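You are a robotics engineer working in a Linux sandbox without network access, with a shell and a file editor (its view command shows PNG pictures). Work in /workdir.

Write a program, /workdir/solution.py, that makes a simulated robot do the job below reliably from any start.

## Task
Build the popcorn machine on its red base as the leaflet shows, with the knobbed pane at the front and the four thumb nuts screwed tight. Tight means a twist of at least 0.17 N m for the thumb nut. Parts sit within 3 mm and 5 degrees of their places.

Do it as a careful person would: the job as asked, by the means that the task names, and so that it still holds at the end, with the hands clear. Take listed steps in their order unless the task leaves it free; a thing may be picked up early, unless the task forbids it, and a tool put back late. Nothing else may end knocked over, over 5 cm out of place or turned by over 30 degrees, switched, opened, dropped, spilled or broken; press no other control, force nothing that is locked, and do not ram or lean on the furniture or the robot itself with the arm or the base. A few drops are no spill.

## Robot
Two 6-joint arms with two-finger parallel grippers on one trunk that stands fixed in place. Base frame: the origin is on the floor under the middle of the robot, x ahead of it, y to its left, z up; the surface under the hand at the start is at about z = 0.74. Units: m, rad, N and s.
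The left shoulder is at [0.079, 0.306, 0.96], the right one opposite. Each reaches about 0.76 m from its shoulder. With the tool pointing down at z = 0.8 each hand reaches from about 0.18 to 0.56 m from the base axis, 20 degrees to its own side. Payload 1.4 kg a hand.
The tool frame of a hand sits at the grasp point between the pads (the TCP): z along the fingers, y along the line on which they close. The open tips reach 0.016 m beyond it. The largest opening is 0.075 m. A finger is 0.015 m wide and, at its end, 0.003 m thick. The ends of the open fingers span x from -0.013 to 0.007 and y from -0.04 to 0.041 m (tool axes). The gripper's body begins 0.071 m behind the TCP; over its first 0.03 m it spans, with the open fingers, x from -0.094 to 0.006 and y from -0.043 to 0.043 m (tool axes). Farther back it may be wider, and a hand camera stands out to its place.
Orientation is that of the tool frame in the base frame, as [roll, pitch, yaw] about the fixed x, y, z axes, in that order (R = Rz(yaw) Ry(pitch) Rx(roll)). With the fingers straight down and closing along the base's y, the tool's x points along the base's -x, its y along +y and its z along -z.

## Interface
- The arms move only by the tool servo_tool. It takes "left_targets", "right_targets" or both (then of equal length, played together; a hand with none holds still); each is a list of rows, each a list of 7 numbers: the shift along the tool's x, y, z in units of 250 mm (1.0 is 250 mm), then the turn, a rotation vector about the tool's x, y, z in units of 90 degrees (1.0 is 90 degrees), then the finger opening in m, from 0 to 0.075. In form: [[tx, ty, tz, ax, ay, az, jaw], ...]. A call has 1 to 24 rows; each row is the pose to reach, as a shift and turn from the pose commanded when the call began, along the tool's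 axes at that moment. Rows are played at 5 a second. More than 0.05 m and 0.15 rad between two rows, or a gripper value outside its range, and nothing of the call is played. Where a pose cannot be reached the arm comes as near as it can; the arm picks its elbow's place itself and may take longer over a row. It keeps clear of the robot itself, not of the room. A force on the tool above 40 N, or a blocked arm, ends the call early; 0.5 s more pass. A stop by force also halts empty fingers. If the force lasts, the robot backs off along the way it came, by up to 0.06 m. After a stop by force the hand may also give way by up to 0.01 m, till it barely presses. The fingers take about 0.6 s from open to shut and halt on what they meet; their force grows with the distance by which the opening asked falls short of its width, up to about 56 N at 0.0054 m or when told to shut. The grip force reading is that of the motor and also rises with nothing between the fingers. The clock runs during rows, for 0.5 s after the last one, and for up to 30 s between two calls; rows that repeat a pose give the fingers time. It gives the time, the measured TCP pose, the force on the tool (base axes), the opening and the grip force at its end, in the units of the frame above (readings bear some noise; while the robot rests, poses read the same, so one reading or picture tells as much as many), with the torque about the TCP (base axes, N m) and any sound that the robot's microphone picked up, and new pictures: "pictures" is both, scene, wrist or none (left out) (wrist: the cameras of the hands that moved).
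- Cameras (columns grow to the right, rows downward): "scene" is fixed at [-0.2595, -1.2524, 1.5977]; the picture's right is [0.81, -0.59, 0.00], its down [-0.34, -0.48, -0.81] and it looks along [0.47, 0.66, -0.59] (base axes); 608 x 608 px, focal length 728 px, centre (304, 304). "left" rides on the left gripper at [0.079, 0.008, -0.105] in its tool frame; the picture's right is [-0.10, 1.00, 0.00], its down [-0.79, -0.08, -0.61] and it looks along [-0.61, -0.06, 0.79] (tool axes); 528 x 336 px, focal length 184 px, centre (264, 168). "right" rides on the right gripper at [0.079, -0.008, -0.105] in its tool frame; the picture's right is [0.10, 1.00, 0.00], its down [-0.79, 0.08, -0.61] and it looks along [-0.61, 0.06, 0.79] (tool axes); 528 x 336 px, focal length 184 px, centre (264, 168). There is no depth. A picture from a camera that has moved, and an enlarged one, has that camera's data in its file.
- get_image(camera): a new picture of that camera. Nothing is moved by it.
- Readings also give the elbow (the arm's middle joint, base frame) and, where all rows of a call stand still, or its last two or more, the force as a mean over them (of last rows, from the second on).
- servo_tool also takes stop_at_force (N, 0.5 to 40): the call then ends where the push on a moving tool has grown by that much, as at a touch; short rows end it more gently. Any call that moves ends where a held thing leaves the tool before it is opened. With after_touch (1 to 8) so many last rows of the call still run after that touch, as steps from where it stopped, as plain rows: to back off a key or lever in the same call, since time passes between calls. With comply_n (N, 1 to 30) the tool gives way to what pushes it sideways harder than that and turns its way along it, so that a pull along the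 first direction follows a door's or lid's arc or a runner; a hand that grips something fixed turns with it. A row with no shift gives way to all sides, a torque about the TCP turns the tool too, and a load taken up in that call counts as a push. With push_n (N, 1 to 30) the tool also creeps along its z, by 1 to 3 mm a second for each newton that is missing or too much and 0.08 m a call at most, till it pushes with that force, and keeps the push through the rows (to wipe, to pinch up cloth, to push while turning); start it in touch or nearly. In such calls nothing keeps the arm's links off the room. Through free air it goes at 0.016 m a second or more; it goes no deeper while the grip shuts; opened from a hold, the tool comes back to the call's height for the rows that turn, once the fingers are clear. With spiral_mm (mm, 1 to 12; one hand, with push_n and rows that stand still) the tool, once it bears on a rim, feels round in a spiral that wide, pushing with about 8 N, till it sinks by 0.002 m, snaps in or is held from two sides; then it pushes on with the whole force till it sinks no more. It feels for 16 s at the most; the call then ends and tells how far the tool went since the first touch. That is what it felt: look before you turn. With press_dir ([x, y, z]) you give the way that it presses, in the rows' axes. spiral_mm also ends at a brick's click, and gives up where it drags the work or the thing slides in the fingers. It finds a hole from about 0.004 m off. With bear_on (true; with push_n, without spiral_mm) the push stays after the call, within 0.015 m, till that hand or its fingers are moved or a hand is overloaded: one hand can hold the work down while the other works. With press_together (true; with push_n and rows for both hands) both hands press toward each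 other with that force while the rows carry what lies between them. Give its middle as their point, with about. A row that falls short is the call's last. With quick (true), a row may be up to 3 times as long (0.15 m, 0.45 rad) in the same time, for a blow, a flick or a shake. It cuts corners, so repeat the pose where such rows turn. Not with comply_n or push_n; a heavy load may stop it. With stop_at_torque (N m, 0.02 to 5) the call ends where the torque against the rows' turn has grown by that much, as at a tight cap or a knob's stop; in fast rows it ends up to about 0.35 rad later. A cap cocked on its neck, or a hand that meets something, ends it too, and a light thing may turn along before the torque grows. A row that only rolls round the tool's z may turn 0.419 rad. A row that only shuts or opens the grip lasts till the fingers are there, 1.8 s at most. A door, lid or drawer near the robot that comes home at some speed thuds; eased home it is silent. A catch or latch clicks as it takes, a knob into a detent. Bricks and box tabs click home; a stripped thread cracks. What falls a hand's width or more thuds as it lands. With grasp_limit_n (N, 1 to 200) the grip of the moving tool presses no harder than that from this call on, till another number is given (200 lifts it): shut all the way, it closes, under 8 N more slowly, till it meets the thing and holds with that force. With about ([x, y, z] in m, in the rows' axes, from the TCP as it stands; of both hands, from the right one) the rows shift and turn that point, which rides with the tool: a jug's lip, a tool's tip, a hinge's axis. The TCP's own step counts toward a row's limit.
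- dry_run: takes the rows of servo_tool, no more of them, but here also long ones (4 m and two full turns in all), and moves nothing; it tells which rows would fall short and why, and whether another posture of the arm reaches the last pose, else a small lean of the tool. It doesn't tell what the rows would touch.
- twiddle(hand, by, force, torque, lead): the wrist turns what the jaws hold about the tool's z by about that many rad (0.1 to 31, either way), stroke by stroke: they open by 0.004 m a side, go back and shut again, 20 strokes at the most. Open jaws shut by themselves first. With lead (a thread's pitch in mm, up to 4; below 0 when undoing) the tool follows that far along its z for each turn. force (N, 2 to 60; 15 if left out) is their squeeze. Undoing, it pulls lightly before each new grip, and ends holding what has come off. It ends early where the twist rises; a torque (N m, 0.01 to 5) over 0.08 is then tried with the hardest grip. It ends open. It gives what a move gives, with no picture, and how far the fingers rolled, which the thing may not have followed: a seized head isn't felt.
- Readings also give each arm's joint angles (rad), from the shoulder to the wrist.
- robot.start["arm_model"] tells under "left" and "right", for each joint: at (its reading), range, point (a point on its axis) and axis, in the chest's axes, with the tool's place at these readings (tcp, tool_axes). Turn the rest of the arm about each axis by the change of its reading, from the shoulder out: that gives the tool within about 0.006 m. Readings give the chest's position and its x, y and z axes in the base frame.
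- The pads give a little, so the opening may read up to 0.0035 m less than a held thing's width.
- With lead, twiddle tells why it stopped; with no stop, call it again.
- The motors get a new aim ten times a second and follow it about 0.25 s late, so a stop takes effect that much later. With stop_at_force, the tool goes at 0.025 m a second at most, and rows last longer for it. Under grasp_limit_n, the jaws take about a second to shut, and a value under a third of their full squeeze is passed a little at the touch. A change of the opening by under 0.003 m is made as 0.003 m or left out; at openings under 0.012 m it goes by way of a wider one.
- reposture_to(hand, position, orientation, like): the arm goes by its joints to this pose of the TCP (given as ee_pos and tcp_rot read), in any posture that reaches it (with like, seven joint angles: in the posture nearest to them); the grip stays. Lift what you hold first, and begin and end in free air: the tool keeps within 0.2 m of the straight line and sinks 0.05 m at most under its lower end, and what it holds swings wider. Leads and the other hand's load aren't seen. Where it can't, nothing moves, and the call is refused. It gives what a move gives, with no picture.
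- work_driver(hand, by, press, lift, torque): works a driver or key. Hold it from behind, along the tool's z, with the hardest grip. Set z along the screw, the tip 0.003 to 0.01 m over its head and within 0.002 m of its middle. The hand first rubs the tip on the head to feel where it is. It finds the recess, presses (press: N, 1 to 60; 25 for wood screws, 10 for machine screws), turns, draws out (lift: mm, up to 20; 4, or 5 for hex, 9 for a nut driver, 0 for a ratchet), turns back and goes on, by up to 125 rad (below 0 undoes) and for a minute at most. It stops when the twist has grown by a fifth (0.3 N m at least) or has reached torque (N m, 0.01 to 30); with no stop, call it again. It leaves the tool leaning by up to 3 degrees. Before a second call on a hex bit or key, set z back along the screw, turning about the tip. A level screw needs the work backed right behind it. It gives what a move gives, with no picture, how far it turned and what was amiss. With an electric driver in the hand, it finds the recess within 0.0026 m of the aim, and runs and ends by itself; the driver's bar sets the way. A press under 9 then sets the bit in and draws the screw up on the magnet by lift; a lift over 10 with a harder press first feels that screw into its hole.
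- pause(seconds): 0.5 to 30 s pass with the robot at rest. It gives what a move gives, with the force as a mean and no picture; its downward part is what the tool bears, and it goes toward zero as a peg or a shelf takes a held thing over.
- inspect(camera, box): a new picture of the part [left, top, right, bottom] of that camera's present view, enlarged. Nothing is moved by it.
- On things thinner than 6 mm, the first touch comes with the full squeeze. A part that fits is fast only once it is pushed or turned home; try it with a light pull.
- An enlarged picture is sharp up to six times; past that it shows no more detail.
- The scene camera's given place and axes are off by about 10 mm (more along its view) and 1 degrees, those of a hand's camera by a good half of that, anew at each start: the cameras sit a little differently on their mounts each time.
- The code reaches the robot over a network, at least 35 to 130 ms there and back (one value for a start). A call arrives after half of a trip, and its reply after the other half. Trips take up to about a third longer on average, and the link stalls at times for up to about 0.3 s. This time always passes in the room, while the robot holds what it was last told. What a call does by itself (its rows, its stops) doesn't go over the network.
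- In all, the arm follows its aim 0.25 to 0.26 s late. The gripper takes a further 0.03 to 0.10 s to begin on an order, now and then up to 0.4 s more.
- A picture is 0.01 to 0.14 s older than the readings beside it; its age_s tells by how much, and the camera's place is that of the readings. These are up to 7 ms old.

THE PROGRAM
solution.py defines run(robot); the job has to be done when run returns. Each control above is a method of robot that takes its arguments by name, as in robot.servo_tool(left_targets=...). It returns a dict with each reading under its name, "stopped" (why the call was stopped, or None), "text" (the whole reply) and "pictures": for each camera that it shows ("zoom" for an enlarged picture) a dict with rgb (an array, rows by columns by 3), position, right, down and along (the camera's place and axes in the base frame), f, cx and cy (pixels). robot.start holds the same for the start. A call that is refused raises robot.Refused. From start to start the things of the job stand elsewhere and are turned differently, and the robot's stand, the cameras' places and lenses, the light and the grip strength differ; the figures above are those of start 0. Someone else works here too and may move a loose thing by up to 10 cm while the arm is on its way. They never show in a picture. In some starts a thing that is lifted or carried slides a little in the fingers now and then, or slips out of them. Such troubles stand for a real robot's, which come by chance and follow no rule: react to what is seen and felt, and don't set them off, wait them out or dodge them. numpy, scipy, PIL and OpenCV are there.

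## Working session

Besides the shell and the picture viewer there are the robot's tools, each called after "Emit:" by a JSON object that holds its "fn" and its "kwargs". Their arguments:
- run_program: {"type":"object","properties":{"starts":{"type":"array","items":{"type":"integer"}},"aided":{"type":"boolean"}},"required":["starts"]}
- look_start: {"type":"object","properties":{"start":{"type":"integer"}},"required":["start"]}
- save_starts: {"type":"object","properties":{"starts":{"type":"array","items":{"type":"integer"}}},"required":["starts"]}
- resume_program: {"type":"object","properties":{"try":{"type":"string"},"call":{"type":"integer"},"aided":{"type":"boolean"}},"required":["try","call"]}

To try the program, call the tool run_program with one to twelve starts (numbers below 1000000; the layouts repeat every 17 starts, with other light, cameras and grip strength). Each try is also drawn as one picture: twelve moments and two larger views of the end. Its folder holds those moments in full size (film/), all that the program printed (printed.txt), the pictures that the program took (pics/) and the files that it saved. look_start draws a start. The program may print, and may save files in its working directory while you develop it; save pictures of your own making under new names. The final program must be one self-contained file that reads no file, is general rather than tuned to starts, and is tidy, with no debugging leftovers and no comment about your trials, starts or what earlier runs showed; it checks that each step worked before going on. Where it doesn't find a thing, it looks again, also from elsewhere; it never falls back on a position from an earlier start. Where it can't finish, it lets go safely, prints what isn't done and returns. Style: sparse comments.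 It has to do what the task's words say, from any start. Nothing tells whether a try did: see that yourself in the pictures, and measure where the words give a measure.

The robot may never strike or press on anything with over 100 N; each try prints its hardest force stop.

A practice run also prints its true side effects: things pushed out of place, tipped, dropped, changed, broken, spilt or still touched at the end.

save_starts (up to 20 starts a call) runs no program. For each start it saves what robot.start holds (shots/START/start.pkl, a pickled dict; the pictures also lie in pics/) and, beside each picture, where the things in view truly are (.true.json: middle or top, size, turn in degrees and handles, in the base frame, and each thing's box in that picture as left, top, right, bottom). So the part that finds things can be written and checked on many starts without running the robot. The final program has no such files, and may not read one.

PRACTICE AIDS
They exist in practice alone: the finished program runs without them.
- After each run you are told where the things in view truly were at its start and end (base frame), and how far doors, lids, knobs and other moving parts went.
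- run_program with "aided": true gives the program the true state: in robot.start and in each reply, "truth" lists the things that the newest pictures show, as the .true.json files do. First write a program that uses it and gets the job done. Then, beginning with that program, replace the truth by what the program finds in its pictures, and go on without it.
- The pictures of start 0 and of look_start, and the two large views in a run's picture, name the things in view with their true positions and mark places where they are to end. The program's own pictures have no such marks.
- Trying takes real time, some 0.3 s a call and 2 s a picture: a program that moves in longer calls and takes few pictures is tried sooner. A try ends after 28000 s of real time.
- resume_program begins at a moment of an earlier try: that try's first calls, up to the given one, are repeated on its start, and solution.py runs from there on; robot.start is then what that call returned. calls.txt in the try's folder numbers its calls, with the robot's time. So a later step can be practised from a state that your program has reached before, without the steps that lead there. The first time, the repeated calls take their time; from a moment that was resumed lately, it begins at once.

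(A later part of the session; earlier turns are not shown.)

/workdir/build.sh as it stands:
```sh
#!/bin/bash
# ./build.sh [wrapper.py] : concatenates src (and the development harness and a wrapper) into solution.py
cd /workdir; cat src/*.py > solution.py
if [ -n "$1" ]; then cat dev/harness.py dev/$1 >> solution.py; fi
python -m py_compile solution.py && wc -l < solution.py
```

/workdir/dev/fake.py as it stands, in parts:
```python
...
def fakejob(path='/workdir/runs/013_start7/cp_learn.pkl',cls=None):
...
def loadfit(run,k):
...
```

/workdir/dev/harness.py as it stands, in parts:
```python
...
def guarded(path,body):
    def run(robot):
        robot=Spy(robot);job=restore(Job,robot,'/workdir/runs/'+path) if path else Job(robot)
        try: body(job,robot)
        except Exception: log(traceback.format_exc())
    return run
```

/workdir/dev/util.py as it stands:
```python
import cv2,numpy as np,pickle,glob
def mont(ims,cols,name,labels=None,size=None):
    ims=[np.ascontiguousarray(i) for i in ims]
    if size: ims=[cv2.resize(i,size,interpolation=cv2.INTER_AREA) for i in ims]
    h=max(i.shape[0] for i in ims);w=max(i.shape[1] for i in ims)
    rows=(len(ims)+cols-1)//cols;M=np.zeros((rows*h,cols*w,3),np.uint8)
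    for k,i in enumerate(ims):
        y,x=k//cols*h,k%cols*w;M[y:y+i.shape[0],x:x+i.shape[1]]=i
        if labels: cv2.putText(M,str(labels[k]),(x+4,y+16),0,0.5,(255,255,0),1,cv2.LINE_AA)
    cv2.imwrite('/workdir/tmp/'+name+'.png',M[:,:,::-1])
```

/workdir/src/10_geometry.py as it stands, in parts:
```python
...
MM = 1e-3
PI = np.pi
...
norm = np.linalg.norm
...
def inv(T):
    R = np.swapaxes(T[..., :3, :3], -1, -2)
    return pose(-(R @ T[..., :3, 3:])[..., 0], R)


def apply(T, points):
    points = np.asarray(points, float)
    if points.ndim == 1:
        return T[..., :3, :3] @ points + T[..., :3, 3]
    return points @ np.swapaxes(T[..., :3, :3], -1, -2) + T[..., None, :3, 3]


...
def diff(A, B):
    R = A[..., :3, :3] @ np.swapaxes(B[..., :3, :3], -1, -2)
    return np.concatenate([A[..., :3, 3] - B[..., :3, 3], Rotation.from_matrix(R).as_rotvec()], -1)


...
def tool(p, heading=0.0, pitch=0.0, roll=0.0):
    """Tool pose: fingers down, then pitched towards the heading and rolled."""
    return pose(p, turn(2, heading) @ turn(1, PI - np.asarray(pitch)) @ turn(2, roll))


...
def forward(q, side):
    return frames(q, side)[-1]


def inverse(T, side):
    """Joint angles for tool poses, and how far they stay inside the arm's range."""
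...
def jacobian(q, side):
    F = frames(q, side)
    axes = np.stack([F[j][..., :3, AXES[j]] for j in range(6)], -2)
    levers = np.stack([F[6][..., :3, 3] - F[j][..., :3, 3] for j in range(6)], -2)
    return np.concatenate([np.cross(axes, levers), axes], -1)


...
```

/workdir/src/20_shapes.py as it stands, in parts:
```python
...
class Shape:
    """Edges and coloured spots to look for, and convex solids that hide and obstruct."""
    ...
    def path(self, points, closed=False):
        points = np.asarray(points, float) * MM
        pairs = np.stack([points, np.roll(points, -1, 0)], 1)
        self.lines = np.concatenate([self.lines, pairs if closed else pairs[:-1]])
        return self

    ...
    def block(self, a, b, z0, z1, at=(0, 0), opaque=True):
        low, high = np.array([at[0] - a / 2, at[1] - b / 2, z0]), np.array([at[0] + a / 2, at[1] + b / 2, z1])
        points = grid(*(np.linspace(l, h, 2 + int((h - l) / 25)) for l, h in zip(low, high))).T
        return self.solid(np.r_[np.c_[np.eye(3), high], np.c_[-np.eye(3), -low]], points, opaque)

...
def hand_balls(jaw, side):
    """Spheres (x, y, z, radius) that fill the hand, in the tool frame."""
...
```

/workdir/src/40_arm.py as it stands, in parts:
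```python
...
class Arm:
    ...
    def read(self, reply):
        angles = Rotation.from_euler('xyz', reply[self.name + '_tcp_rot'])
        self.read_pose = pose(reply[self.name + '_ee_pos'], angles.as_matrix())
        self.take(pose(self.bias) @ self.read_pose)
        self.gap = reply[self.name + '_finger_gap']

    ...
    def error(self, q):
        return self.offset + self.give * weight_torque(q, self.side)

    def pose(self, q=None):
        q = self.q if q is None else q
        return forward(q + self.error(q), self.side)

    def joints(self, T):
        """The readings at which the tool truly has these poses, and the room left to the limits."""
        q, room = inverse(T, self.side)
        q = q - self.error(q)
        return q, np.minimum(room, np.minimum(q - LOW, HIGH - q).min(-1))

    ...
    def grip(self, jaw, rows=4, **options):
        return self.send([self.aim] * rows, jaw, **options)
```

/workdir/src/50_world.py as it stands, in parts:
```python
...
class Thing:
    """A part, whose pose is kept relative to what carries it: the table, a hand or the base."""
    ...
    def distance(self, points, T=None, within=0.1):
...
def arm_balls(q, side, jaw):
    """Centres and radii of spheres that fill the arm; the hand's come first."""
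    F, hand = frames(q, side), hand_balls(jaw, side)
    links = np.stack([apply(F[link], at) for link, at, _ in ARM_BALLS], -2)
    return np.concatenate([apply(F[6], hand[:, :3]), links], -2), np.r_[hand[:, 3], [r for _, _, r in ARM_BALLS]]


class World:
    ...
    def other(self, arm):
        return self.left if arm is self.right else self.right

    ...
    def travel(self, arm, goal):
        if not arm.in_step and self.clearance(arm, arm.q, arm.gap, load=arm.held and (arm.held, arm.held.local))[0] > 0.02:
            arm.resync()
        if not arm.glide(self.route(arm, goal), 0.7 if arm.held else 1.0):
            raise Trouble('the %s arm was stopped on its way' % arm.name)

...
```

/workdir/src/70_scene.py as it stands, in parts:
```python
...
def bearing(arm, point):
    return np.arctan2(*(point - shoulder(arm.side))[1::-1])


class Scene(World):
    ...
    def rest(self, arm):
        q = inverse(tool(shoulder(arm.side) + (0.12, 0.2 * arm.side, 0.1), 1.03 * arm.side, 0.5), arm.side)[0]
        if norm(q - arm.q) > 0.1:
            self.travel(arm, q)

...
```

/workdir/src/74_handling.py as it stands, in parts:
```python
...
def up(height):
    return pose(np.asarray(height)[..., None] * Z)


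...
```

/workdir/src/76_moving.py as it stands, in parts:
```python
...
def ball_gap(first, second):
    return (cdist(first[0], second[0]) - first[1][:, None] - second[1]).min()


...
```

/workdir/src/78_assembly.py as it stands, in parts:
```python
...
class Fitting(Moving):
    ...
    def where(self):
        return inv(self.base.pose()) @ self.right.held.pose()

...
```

View /workdir/tmp/x.png

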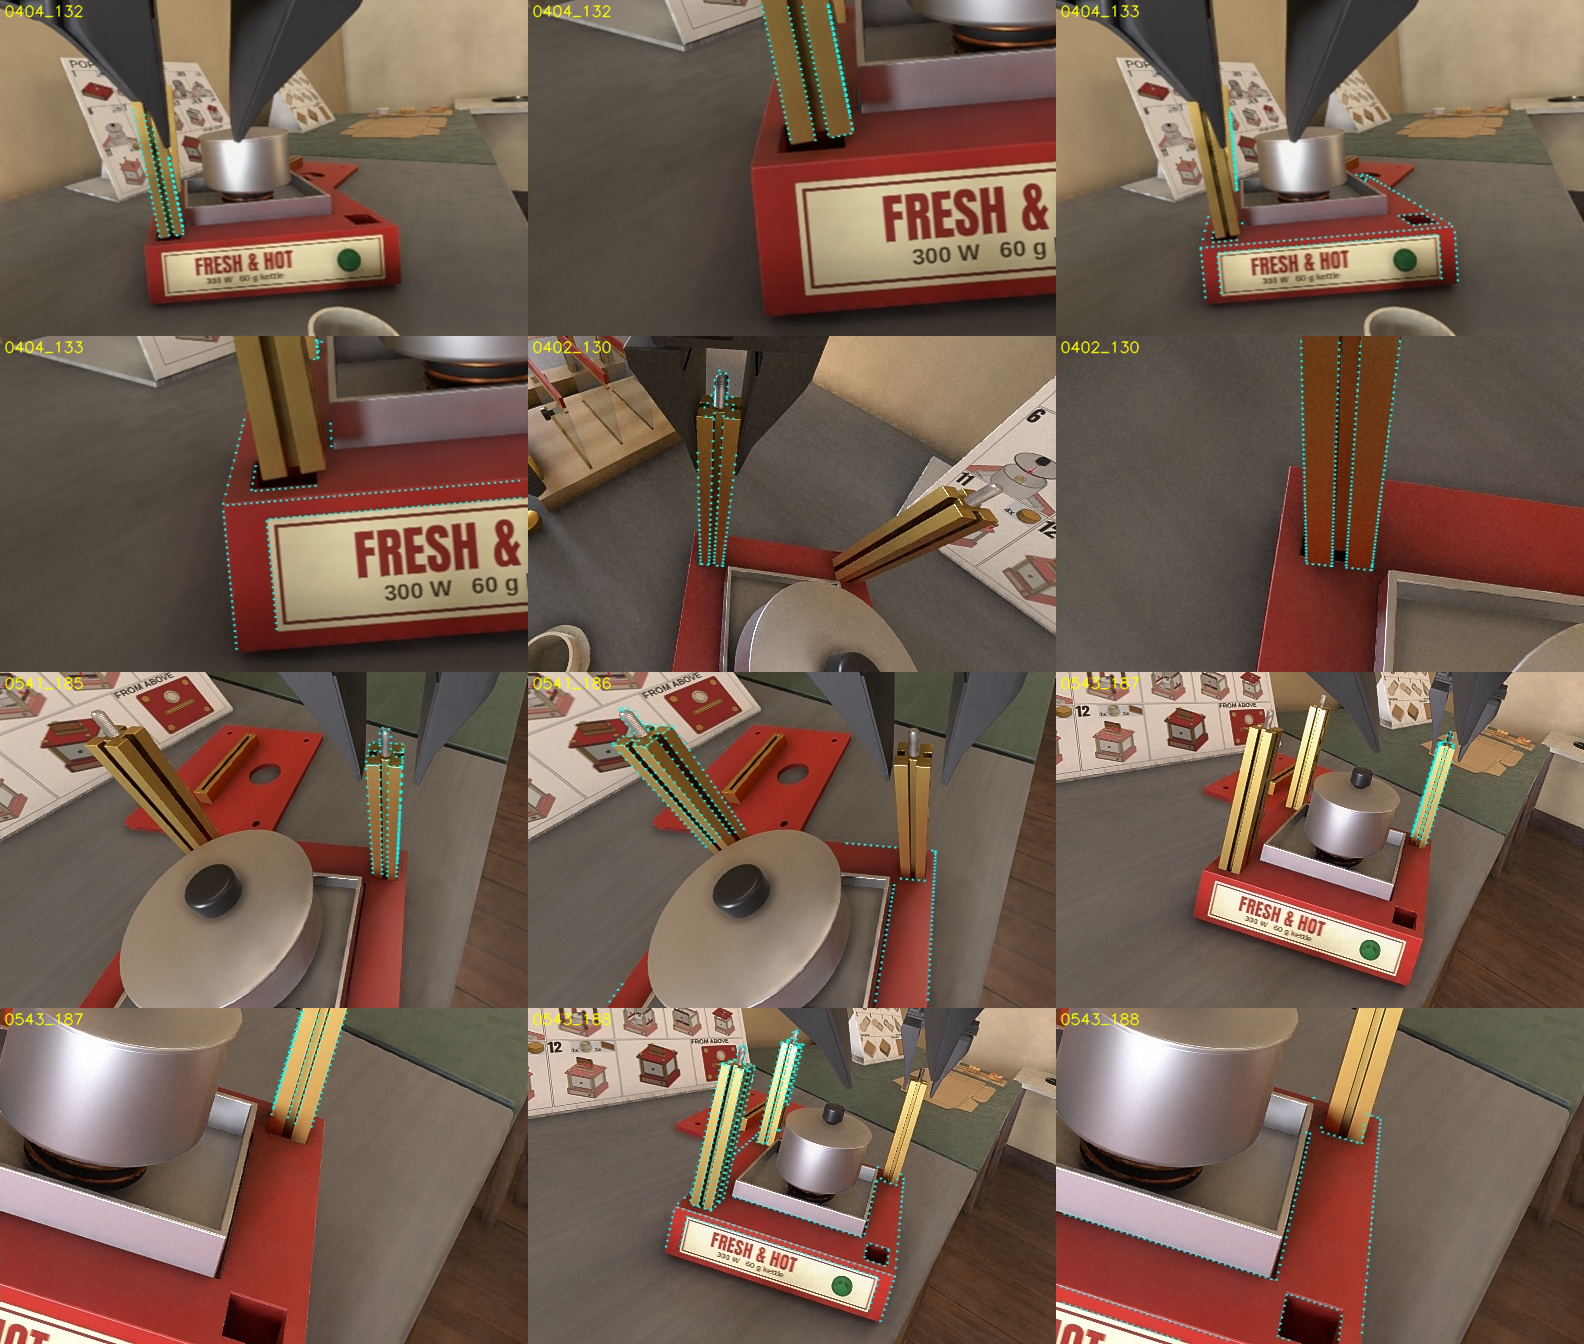

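```bash
cd /workdir && cat > dev/t28.py <<'E'
exec(open('/workdir/dev/fake.py').read())
job=fakejob('/workdir/runs/027_start1/cp_4.pkl');arm=job.right
for k in(135,136,137):
  T=loadfit('027_start1',k)[4][0][1].tool
  for d in ((0,.047,.055) if k<137 else (0,)):
    G=T@up(d);q=arm.joints(G)[0];c,r=arm_balls(q+arm.error(q),-1,.026)
    print(k,d,G[:3,3],G[:3,2],q,[(t.name,round((t.distance(c)-r).min()*1000)) for t in job.things+[job.body] if (t.distance(c[:-11])-r[:-11]).min()<.03],np.linalg.svd(jacobian(q,-1)*(1,1,1,.2,.2,.2))[1][-1])
job=fakejob('/workdir/runs/027_start4/cp_5.pkl');arm=job.right
for k in(126,130,134):
    G=loadfit('027_start4',k)[4][0][1].tool;q=arm.joints(G)[0];print(G[:3,3],q,np.linalg.svd(jacobian(q,-1)*(1,1,1,.2,.2,.2))[1][-1])
    L=loadfit('027_start4',k+2)[4][0][1].tool;ql=job.left.joints(L)[0];print('  left',L[:3,3],ball_gap(arm_balls(q,-1,.02),arm_balls(ql,1,.04)))
E
python dev/t28.py; ls runs/027_start1/pics | grep -E "^(39[0-9]|40[0-3])"
```

```text
135 0 [ 0.35  -0.158  0.837] [ 0.281  0.48  -0.831] [ 0.329  0.105  2.375  0.199 -0.397 -0.577] [] 0.08460210251060984
135 0.047 [ 0.364 -0.135  0.798] [ 0.281  0.48  -0.831] [ 0.385  0.288  2.356  0.016 -0.371 -0.524] [('base', -3), ('pan', 17), ('pot', 29), ('lid', 15)] 0.08224837264094187
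135 0.055 [ 0.366 -0.131  0.792] [ 0.281  0.48  -0.831] [ 0.394  0.321  2.349 -0.011 -0.367 -0.516] [('base', -10), ('pan', 13), ('pot', 24), ('lid', 11)] 0.08187044956560205
136 0 [ 0.35  -0.156  0.838] [ 0.279  0.481 -0.831] [ 0.335  0.104  2.371  0.203 -0.396 -0.575] [] 0.08465424662513865
136 0.047 [ 0.363 -0.133  0.799] [ 0.279  0.481 -0.831] [ 0.39   0.287  2.352  0.02  -0.37  -0.523] [('base', -3), ('pan', 17), ('pot', 29), ('lid', 14)] 0.08230367481077798
136 0.055 [ 0.366 -0.129  0.793] [ 0.279  0.481 -0.831] [ 0.399  0.32   2.345 -0.007 -0.366 -0.515] [('base', -9), ('pan', 14), ('pot', 24), ('lid', 10)] 0.08192561688519859
137 0 [ 0.367 -0.131  0.801] [ 0.294  0.487 -0.822] [ 0.39   0.286  2.352  0.002 -0.369 -0.514] [('base', -3), ('pan', 14), ('pot', 28), ('lid', 15)] 0.08208050487569296
[ 0.454 -0.192  0.917] [ 0.34   0.612  1.249  1.107  0.058 -0.302] 0.06109135426693228
  left [ 0.352 -0.132  0.893] 0.03037836487458947
[ 0.454 -0.192  0.918] [ 0.342  0.615  1.239  1.118  0.058 -0.332] 0.060669286051344584
  left [ 0.352 -0.132  0.893] 0.030617090713355992
[ 0.454 -0.192  0.916] [ 0.344  0.617  1.245  1.112  0.071 -0.288] 0.06092412770832341
  left [ 0.353 -0.132  0.893] 0.02977426587364331
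392_zoom.json
392_zoom.png
393_zoom.json
393_zoom.png
394_zoom.json
394_zoom.png
395_zoom.json
395_zoom.png
396_scene.json
396_scene.png
400_zoom.json
400_zoom.png
402_zoom.json
402_zoom.png
```

```bash
cd /workdir && ls runs/027_start1/pics | tail -4; python - <<'E'
import sys;sys.path.insert(0,'/workdir/dev')
from util import mont
import cv2,glob
fs=['runs/027_start1/pics/396_scene.png','runs/027_start1/film/11_889s.png','runs/027_start4/film/11_1046s.png']
mont([cv2.resize(cv2.imread(f)[...,::-1],(528,528)) for f in fs],3,'x',fs)
E
```

```text
594_zoom.json
594_zoom.png
601_zoom.json
601_zoom.png
```

View /workdir/tmp/x.png

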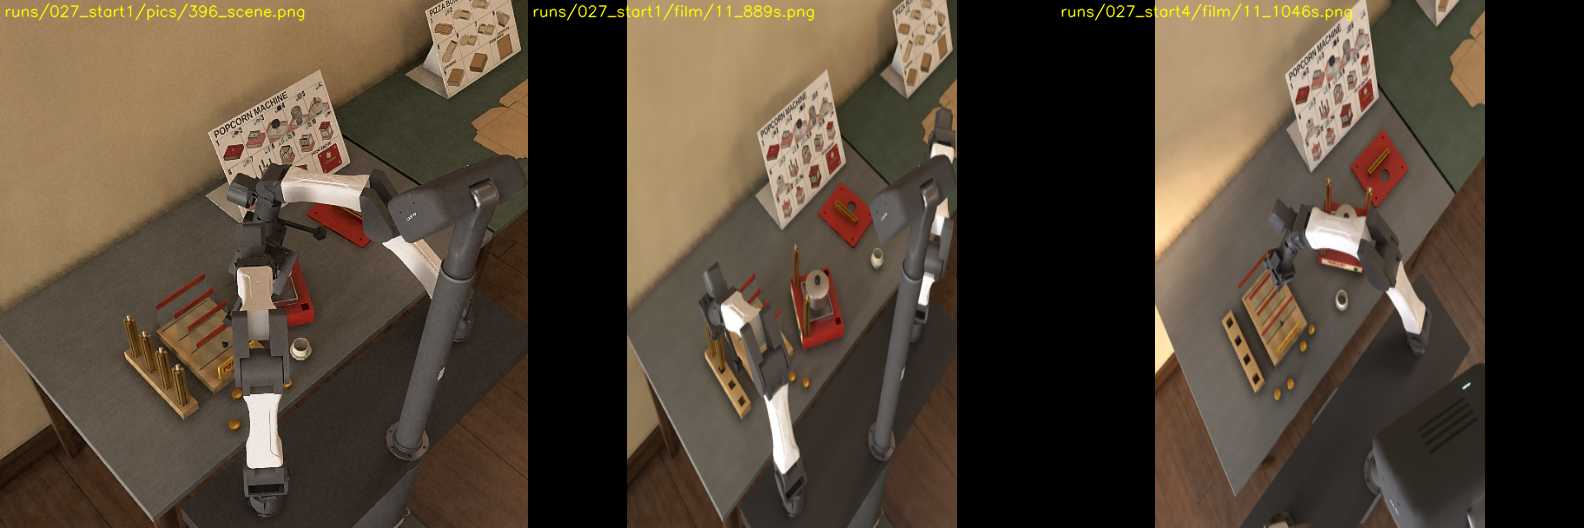

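```bash
cd /workdir && cat > dev/w_dry.py <<'E'
def body(job,robot):
    rng=np.random.default_rng(1);R,L=job.right,job.left;out=[]
    job.things=[Thing('unseen', Shape().block(700, 1800, 0, 190), pose((0.6, 0, job.table)))]
    for a in(L,R): job.rest(a)
    def ask(arm,q,tag):
        path=forward(np.linspace(arm.aim,q,13)[1:],arm.side)
        st=diff(inv(forward(arm.aim,arm.side))@path,np.eye(4));tab=np.c_[st[:,:3]/.25,st[:,3:]/(PI/2),[arm.jaw]*len(st)]
        try: r=robot.r.dry_run(**{arm.name+'_targets':tab.tolist()})
        except robot.Refused as e: r={'text':'REFUSED '+str(e)}
        out.append((tag,arm.aim.copy(),q,job.other(arm).q.copy(),r['text']))
    job.travel(R,inverse(tool((.33,-.3,1.0),0,.3),-1)[0]);n=0
    while n<260:
        p=np.array([rng.uniform(.15,.42),rng.uniform(-.7,.1),rng.uniform(.75,1.0)])
        T=tool(p,bearing(R,p)+rng.uniform(-1.5,1.5),rng.uniform(-.5,1.2),rng.uniform(-1,1)*rng.choice([0,2]));q,room=inverse(T,-1)
        if room<.03: continue
        c,r=arm_balls(q,-1,.03);g=(job.body.distance(c[:-11])-r[:-11]).min();s=ball_gap((c[:-11],r[:-11]),(c[-11:-3],r[-11:-3]))
        if min(g,s)>.07 or min(g,s)<-.02: continue
        ask(R,q,'body');n+=1
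    job.rest(R);job.travel(L,inverse(tool((.38,.02,1.02),-.8,.9),1)[0]);L.grip(.004)
    job.travel(R,inverse(tool((.36,-.25,1.04),.6,.8),-1)[0]);R.grip(.02);n=0;mine=arm_balls(L.q,1,.004)
    while n<220:
        p=L.pose()[:3,3]+rng.uniform(-.14,.14,3)
        T=tool(p,bearing(R,p)+rng.uniform(-1,1),rng.uniform(0,1.7),rng.uniform(-2,2));q,room=inverse(T,-1)
        if room<.05: continue
        g=[ball_gap(arm_balls(x,-1,.02),mine) for x in np.linspace(R.q,q,7)]
        if not -.015<g[-1]<.05 or min(g)<g[-1]: continue
        ask(R,q,'hand');n+=1
    pickle.dump(out,open('dry.pkl','wb'))
run=guarded(None,body)
E
./build.sh w_dry.py
```

```text
2077
```

Emit:
{"fn": "run_program", "kwargs": {"starts": [0], "aided": true}}

```text
start 0: the program ran to its end; ended at 51 s after 490 calls; force stops 0; side effects: none; picture: runs/028_start0/film.png
truly, at the start (base frame, m): popcorn machine base middle [0.471, -0.227, 0.792], turned -89.0 degrees; steel pan middle [0.291, -0.678, 0.75], turned 122.0 degrees; heater ring middle [0.269, -0.346, 0.751], turned -139.0 degrees; popping pot middle [0.661, -0.219, 0.764], turned -75.0 degrees; brass stirrer middle [0.539, -0.409, 0.757], turned -62.0 degrees; popping pot lid middle [0.398, -0.419, 0.755], turned -101.0 degrees; corner post middle [0.34, 0.155, 0.833], turned -90.0 degrees; corner post middle [0.4, 0.155, 0.833], turned -90.0 degrees; corner post middle [0.46, 0.155, 0.833], turned -90.0 degrees; corner post middle [0.52, 0.155, 0.833], turned -90.0 degrees; wide pane middle [0.53, 0.0, 0.809], turned -90.0 degrees; narrow pane middle [0.48, 0.0, 0.809], turned -90.0 degrees; narrow pane middle [0.43, 0.0, 0.809], turned -90.0 degrees; serving pane middle [0.374, 0.0, 0.809], turned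 -90.0 degrees; machine roof middle [0.492, -0.61, 0.754], turned -95.0 degrees; popcorn sign middle [0.33, 0.0, 0.784], turned -90.0 degrees
truly, at the end (base frame, m): popcorn machine base middle [0.471, -0.227, 0.792], turned -89.0 degrees; steel pan middle [0.291, -0.678, 0.75], turned 122.0 degrees; heater ring middle [0.269, -0.346, 0.751], turned -139.0 degrees; popping pot middle [0.661, -0.219, 0.764], turned -75.0 degrees; brass stirrer middle [0.539, -0.409, 0.757], turned -62.0 degrees; popping pot lid middle [0.398, -0.419, 0.755], turned -101.0 degrees; corner post middle [0.34, 0.155, 0.833], turned -90.0 degrees; corner post middle [0.4, 0.155, 0.833], turned -90.0 degrees; corner post middle [0.46, 0.155, 0.833], turned -90.0 degrees; corner post middle [0.52, 0.155, 0.833], turned -90.0 degrees; wide pane middle [0.53, 0.0, 0.809], turned -90.0 degrees; narrow pane middle [0.48, 0.0, 0.809], turned -90.0 degrees; narrow pane middle [0.43, 0.0, 0.809], turned -90.0 degrees; serving pane middle [0.374, 0.0, 0.809], turned -90.0 degrees; machine roof middle [0.492, -0.61, 0.754], turned -95.0 degrees; popcorn sign middle [0.33, 0.0, 0.784], turned -90.0 degrees
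```

```bash
cd /workdir && cat > dev/t29.py <<'E'
exec(open('/workdir/dev/fake.py').read())
import re,collections
job=fakejob();D=pickle.load(open('/workdir/runs/028_start0/dry.pkl','rb'))
print(collections.Counter((d[0],re.sub(r'[\d.]+','#',d[4])[:130]) for d in D).most_common(8))
rows=[]
for tag,a,q,o,text in D:
    path=np.linspace(a,q,13)[1:];m=re.search(r'row (\d+)',text);first=int(m.group(1)) if m else 99
    for i,x in enumerate(path):
        if i+1>first: break
        if first==99 and i<11: continue
        if first<99 and i+2<first: continue
        c,r=arm_balls(x,-1,.075 if tag=='body' else .02);h=(c[:-11],r[:-11])
        rows.append((tag=='hand',i+1==first,(job.body.distance(h[0])-h[1]).min(),ball_gap(h,(c[-11:-6],r[-11:-6])),ball_gap(h,(c[-6:-3],r[-6:-3])),ball_gap((c,r),arm_balls(o,1,.004)),*x))
rows=np.array(rows,float);pickle.dump(rows,open('/workdir/tmp/dry.pkl','wb'))
for t in(0,1):
    R=rows[rows[:,0]==t];g=(R[:,5] if t else R[:,2:5].min(1))*1000
    for lo in range(-30,80,10): s=(g>=lo)&(g<lo+10);print(t,lo,s.sum(),R[s,1].sum())
B=rows[(rows[:,0]==0)&(rows[:,1]==1)];print(B[np.argsort(-B[:,2:5].min(1))][:14,2:])
E
python dev/t29.py
```

```text
[(('body', 'every row is in reach'), 222), (('hand', 'every row is in reach'), 188), (('body', "right hand would fall short: row # (row #: the arm would meet the robot's body; short by # m and # rad; no clear posture reaches t"), 21), (('hand', 'right hand would fall short: row # (row #: the arm would meet the other arm; short by # m and # rad; no clear posture reaches the '), 21), (('body', "right hand would fall short: row #, # (row #: the arm would meet the robot's body; short by # m and # rad; no clear posture reache"), 12), (('hand', 'right hand would fall short: row #, # (row #: the arm would meet the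 other arm; short by # m and # rad; no clear posture reaches t'), 6), (('body', "right hand would fall short: row #, #, # (row #: the arm would meet the robot's body; short by # m and # rad; no clear posture rea"), 3), (('hand', 'right hand would fall short: row #, #, # (row #: the arm would meet the other arm; short by # m and # rad; no clear posture reache'), 3)]
0 -30 0 0.0
0 -20 16 10.0
0 -10 28 15.0
0 0 39 13.0
0 10 40 0.0
0 20 41 0.0
0 30 33 0.0
0 40 37 0.0
0 50 29 0.0
0 60 34 0.0
0 70 1 0.0
1 -30 0 0.0
1 -20 25 8.0
1 -10 47 6.0
1 0 36 6.0
1 10 39 5.0
1 20 27 3.0
1 30 44 4.0
1 40 33 0.0
1 50 1 0.0
1 60 0 0.0
1 70 0 0.0
[[ 0.009  0.159  0.11   0.193  1.114  0.672  1.653  0.799 -0.058 -0.197]
 [ 0.008  0.069  0.118  0.425 -0.468 -0.157  2.697  0.506 -0.132 -0.937]
 [ 0.006  0.032  0.11   0.436  0.279 -0.476  2.656  0.789 -0.216 -0.874]
 [ 0.005  0.115  0.095  0.2    1.127  0.756  1.678  1.135  0.219 -0.444]
 [ 0.005  0.087  0.119  0.276  1.006  0.247  2.242  0.474  0.033  0.19 ]
 [ 0.004  0.008  0.099  0.371 -0.942 -0.383  2.594  1.042 -0.501 -1.057]
 [ 0.004  0.144  0.099  0.158  1.172  0.937  1.282  1.043  0.001 -0.006]
 [ 0.004  0.105  0.124  0.364  0.608  0.087  2.685  0.054 -0.61  -1.053]
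 [ 0.003  0.057  0.115  0.377  0.693  0.062  2.52   0.635  0.093 -0.703]
 [ 0.002  0.045  0.107  0.37   0.746 -0.326  2.523  0.876 -0.133 -1.151]
 [ 0.012  0.001  0.096  0.383  0.877 -0.663  2.644  1.115  0.733  1.503]
 [ 0.001  0.208  0.118  0.222  1.043  0.546  1.985  0.509  0.577  1.761]
 [ 0.001  0.027  0.106  0.444  0.185 -0.337  2.657  0.896  0.002 -1.628]
 [-0.001  0.065  0.119  0.353  0.678 -0.194  2.609  0.478 -0.357 -0.759]]
```

```bash
cd /workdir && cat > dev/t30.py <<'E'
exec(open('/workdir/dev/fake.py').read())
D=pickle.load(open('/workdir/runs/028_start0/dry.pkl','rb'));o=[d for d in D if d[0]=='hand'][0][3]
rows=pickle.load(open('/workdir/tmp/dry.pkl','rb'));R=rows[rows[:,0]==1];B=R[R[:,1]==1];B=B[np.argsort(-B[:,5])]
cl,rl=arm_balls(o,1,.004);TL=forward(o,1)
for b in B[:20]:
    q=b[6:];c,r=arm_balls(q,-1,.02);G=cdist(c,cl)-r[:,None]-rl;i,j=np.unravel_index(G.argmin(),G.shape);TR=forward(q,-1)
    print('%3.0f'%(G.min()*1000),'R',(apply(inv(TR),c[i])*1000).round(),r[i],'L',(apply(inv(TL),cl[j])*1000).round(),rl[j],' Ltip in R',(apply(inv(TR),TL[:3,3])*1000).round(),' Rtip in L',(apply(inv(TL),TR[:3,3])*1000).round())
print([d[4] for d in D if d[0]=='hand' and 'other' in d[4]][0])
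E
python dev/t30.py
```

```text
 38 R [ -44.    0. -166.] 0.048 L [-31. -30. -73.] 0.02  Ltip in R [ -97.  104. -108.]  Rtip in L [ 131. -116.   35.]
 37 R [-84.   0. -92.] 0.018000000000000002 L [ -7. -30. -73.] 0.02  Ltip in R [-150.  -71.  -63.]  Rtip in L [  54. -161.   53.]
 36 R [-81.  30. -73.] 0.02 L [-25.  -6.  -7.] 0.0035  Ltip in R [-93. 101. -65.]  Rtip in L [   9. -102.  112.]
 32 R [ -44.   -0. -166.] 0.048 L [-56. -30. -73.] 0.02  Ltip in R [-161.  -16.  -97.]  Rtip in L [  62. -156.   86.]
 29 R [ -7.  30. -73.] 0.02 L [-6. -4. 15.] 0.0015  Ltip in R [  30.   68. -111.]  Rtip in L [ 35. -14. 128.]
 27 R [ -44.    0. -166.] 0.048 L [-81. -30. -73.] 0.02  Ltip in R [-149.   22.  -83.]  Rtip in L [  41. -132.  102.]
 26 R [-81.  30. -73.] 0.02 L [ -7. -30. -73.] 0.02  Ltip in R [-159.   39.  -34.]  Rtip in L [  58. -155.   25.]
 19 R [ -44.    0. -166.] 0.048 L [-81. -30. -73.] 0.02  Ltip in R [-96.  80. -37.]  Rtip in L [  73. -107.   -9.]
 17 R [  20.   -8. -106.] 0.014 L [ 6. -4. 15.] 0.0015  Ltip in R [  29.   28. -136.]  Rtip in L [  7.  17. 141.]
 15 R [ -44.   -0. -166.] 0.048 L [-81. -30. -73.] 0.02  Ltip in R [-51. 105. -27.]  Rtip in L [  43. -111.  -10.]
 10 R [-81.  30. -73.] 0.02 L [ -7. -30. -73.] 0.02  Ltip in R [-142.  -16.  -47.]  Rtip in L [  48. -139.   34.]
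 10 R [-81.   0. -73.] 0.02 L [-6. -4. 15.] 0.0015  Ltip in R [-125.    6.  -86.]  Rtip in L [ -9. -41. 146.]
  6 R [-25.  13.  -7.] 0.0035 L [-81.   0. -73.] 0.02  Ltip in R [32. 90. 80.]  Rtip in L [-118.  -10.  -41.]
  6 R [ -7.  30. -73.] 0.02 L [-6.  4. 15.] 0.0015  Ltip in R [   5.   59. -103.]  Rtip in L [-31.  42. 106.]
  4 R [ -44.    0. -166.] 0.048 L [-81. -30. -73.] 0.02  Ltip in R [  9.  65. -42.]  Rtip in L [  6. -47.  62.]
  2 R [ -44.    0. -166.] 0.048 L [-81. -30. -73.] 0.02  Ltip in R [ -6.  78. -40.]  Rtip in L [ 54. -69.   6.]
  1 R [-81.  30. -73.] 0.02 L [  2.  -7. -17.] 0.005  Ltip in R [-114.   26.  -62.]  Rtip in L [ 74. -99.  49.]
  1 R [ -57.   42. -226.] 0.04 L [-82.  14. -55.] 0.012  Ltip in R [  13.   69. -136.]  Rtip in L [ 96. 106.  54.]
 -0 R [-81. -30. -73.] 0.02 L [ -7. -30. -73.] 0.02  Ltip in R [-15. -53. -26.]  Rtip in L [ 18. -28.  51.]
 -1 R [-81.  30. -73.] 0.02 L [ 6. -4. 15.] 0.0015  Ltip in R [-101.   44.  -91.]  Rtip in L [ 91. -95.  55.]
right hand would fall short: row 12 (row 12: the arm would meet the other arm; short by 0.037 m and 0.105 rad; no clear posture reaches the last pose from here; it does with the tool turned by [-0.017, 0.07, 0.244] rad about the base axes)
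```

```bash
cd /workdir && cat > dev/t30.py <<'E'
exec(open('/workdir/dev/fake.py').read())
D=pickle.load(open('/workdir/runs/028_start0/dry.pkl','rb'));o=[d for d in D if d[0]=='hand'][0][3]
rows=pickle.load(open('/workdir/tmp/dry.pkl','rb'));R=rows[rows[:,0]==1];y=R[:,1]>0;Q=R[:,6:]
cl,rl=arm_balls(o,1,.004);TL=forward(o,1);C,r=arm_balls(Q,-1,.02);TR=forward(Q,-1)
n=len(r);hb=hand_balls(.02,-1);grp=np.r_[np.where(hb[:,2]>-.06,0,np.where(hb[:,2]>-.08,1,np.where(hb[:,0]<-.02,2,3))),[4]*5,[5]*5,6]
hl=hand_balls(.004,1);gl=np.r_[np.where(hl[:,2]>-.06,0,np.where(hl[:,2]>-.08,1,np.where(hl[:,0]<-.02,2,3))),[4]*5,[5]*5,6]
G=norm(C[:,:,None]-cl,axis=-1)-r[:,None]-rl;G=np.array([[G[:,grp==a][:,:,gl==b].min((1,2)) for b in range(7)] for a in range(7)])
def gap(x):
    d=x[:7];g=(G-d[:,None,None]-d[None,:,None]).min((0,1));B=x[7:].reshape(-1,4);B=np.r_[B,B*(1,-1,1,1)]
    a=apply(TR,B[:,:3]);b=apply(TL,B[:,:3])
    g=np.minimum(g,(norm(a[:,:,None]-cl,axis=-1)-B[:,3:]-rl-d[gl]).min((1,2)));g=np.minimum(g,(norm(C[:,:,None]-b,axis=-1)-B[:,3]-(r+d[grp])[:,None]).min((1,2)))
    return np.minimum(g,(norm(a[:,:,None]-b,axis=-1)-B[:,3:]-B[:,3]).min((1,2)))
def loss(x): g=gap(x)*1000;return np.log1p(np.exp(np.where(y,g,-g).clip(-60,60)/2)).sum()+((x[:7]/.01)**2).sum()*.3
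from scipy.optimize import differential_evolution
for seed in(0,1):
    res=differential_evolution(loss,[(-.02,.02)]*7+[(-.1,.03),(0,.09),(-.2,-.05),(.005,.04)],seed=seed,maxiter=60,popsize=8,polish=False)
    g=gap(res.x);print(res.fun,(res.x*1000).round(),((g<0)!=y).sum(),(g[y].max()*1000).round())
E
time python dev/t30.py
```

```text
45.545412223842796 [ -8. -18. -16. -20.  -4.  11.   0. -53.  89. -54.   5.] 9 24.0
145.57138120665616 [ -20.   -6.    4.   -7.   -5.   17.   12.  -99.   20. -176.   28.] 26 36.0
real	0m37.386s
user	0m36.292s
sys	0m0.209s
```

```bash
cd /workdir && python - <<'E'
s=open('dev/t30.py').read()
s=s.replace("B=x[7:].reshape(-1,4);B=np.r_[B,B*(1,-1,1,1)]","B=x[7:]*np.array([(1,k,1,1) for k in (-1,-.7,-.35,.35,.7,1)])")
s=s[:s.index('from scipy.optimize import diff')]+'''
from scipy.optimize import minimize
for x0 in ([-8,-10,-10,-10,-4,5,0,-53,89,-54,5],[0,0,0,0,0,0,0,-44,60,-70,30],[0,-5,-5,-5,0,0,0,-44,80,-75,12]):
    res=minimize(lambda x:loss(x*MM),x0,method='Powell',options=dict(maxfev=1500,xtol=.05));x=res.x*MM
    g=gap(x);print(res.fun,(x*1000).round(),((g<0)!=y).sum(),(g[y].max()*1000).round())
'''
open('dev/t30.py','w').write(s)
E
time python dev/t30.py
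```

```text
42.235131810011126 [ -9. -17. -12. -23.   0.  12.   2. -54.  86. -54.   3.] 11 14.0
55.219360766998406 [-20. -28.  -5. -25.  -0.  22.  13. -49.  92. -54.  -6.] 10 28.0
41.111802988354796 [-11. -16. -12. -27.  -0.  14.   5. -52.  89. -62.   4.] 12 13.0
real	0m39.924s
user	0m38.842s
sys	0m0.330s
```

```bash
cd /workdir && python - <<'E'
import cv2,glob
f=sorted(glob.glob('runs/028_start0/film/*'))[-1];im=cv2.imread(f);print(im.shape);h,w=im.shape[:2]
a=cv2.resize(im[int(.2*h):int(.7*h),int(.25*w):int(.75*w)],None,fx=2,fy=2,interpolation=cv2.INTER_CUBIC)
cv2.imwrite('tmp/x.png',(255*(a/255.)**.6).astype('uint8'))
E
```

```text
(400, 640, 3)
```

View /workdir/tmp/x.png

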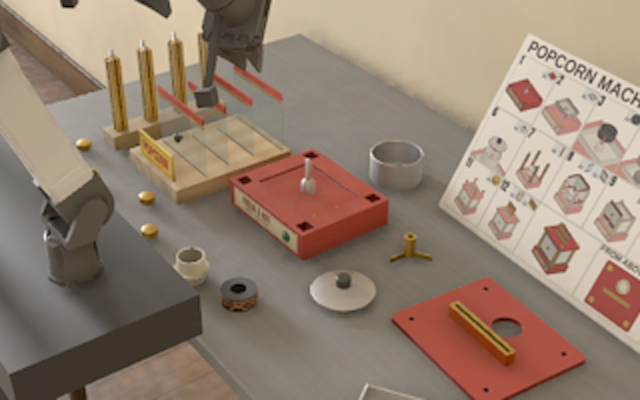

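```bash
cd /workdir && cat > dev/t31.py <<'E'
exec(open('/workdir/dev/fake.py').read())
from scipy.optimize import minimize
D=pickle.load(open('/workdir/runs/028_start0/dry.pkl','rb'));o=[d for d in D if d[0]=='hand'][0][3]
rows=pickle.load(open('/workdir/tmp/dry.pkl','rb'));R=rows[rows[:,0]==1];y=R[:,1]>0;Q=R[:,6:]
for jl,jr in((.075,.075),(.004,.075),(.075,.02),(.004,.02)):
  cl,rl=arm_balls(o,1,jl);C,r=arm_balls(Q,-1,jr);hb=hand_balls(.02,-1)
  grp=np.r_[np.where(hb[:,2]>-.025,0,np.where(hb[:,2]>-.06,1,np.where(hb[:,2]>-.08,2,np.where(hb[:,0]<-.02,3,4)))),[5]*5,[6]*5,7]
  G=norm(C[:,:,None]-cl,axis=-1)-r[:,None]-rl;G=np.array([[G[:,grp==a][:,:,grp==b].min((1,2)) for b in range(8)] for a in range(8)])*1000
  def gap(d): return (G-d[:,None,None]-d[None,:,None]).min((0,1))
  def loss(x): g=gap(x);return np.log1p(np.exp(np.where(y,g,-g).clip(-60,60)/2)).sum()+((x/10)**2).sum()*.3
  res=minimize(loss,np.zeros(8),method='Powell');g=gap(res.x);print(jl,jr,res.fun,res.x.round(),((g<0)!=y).sum(),g[y].max().round(),'plain',np.sort(gap(np.zeros(8))[y])[-4:].round())
E
python dev/t31.py
```

```text
0.075 0.075 184.68919142517706 [-12. -20.  -5. -10.  -7.  -0.  24.  -1.] 35 33.0 plain [14. 15. 16. 20.]
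0.004 0.075 205.4932398216775 [-31. -28.  -6.   4.  -4.  -0.  26.  15.] 36 34.0 plain [29. 32. 37. 38.]
0.075 0.02 183.5881477287398 [-18. -22.  -5.  -3.  -5.  -0.  24.  11.] 30 34.0 plain [14. 15. 16. 20.]
0.004 0.02 193.15993171371736 [-23. -21.  -6.   4.  -5.  -0.  18.  17.] 32 32.0 plain [32. 36. 37. 38.]
```

```bash
cd /workdir
python - <<'E'
exec(open('/workdir/dev/fake.py').read())
def crop(run,k,box,z,i=0):
    im=loadfit(run,k)[4][i][1].rgb[::-1,::-1];x0,y0,x1,y1=box
    return cv2.resize(np.uint8((im[y0:y1,x0:x1]/255.)**.7*255),None,fx=z,fy=z,interpolation=cv2.INTER_CUBIC)
mont([crop('027_start7',263,(40,30,304,198),2),crop('027_start7',262,(110,160,286,272),3),crop('027_start1',66,(0,45,264,213),2)],3,'x',['a','b','c'])
E
```

```text
(no output)
```

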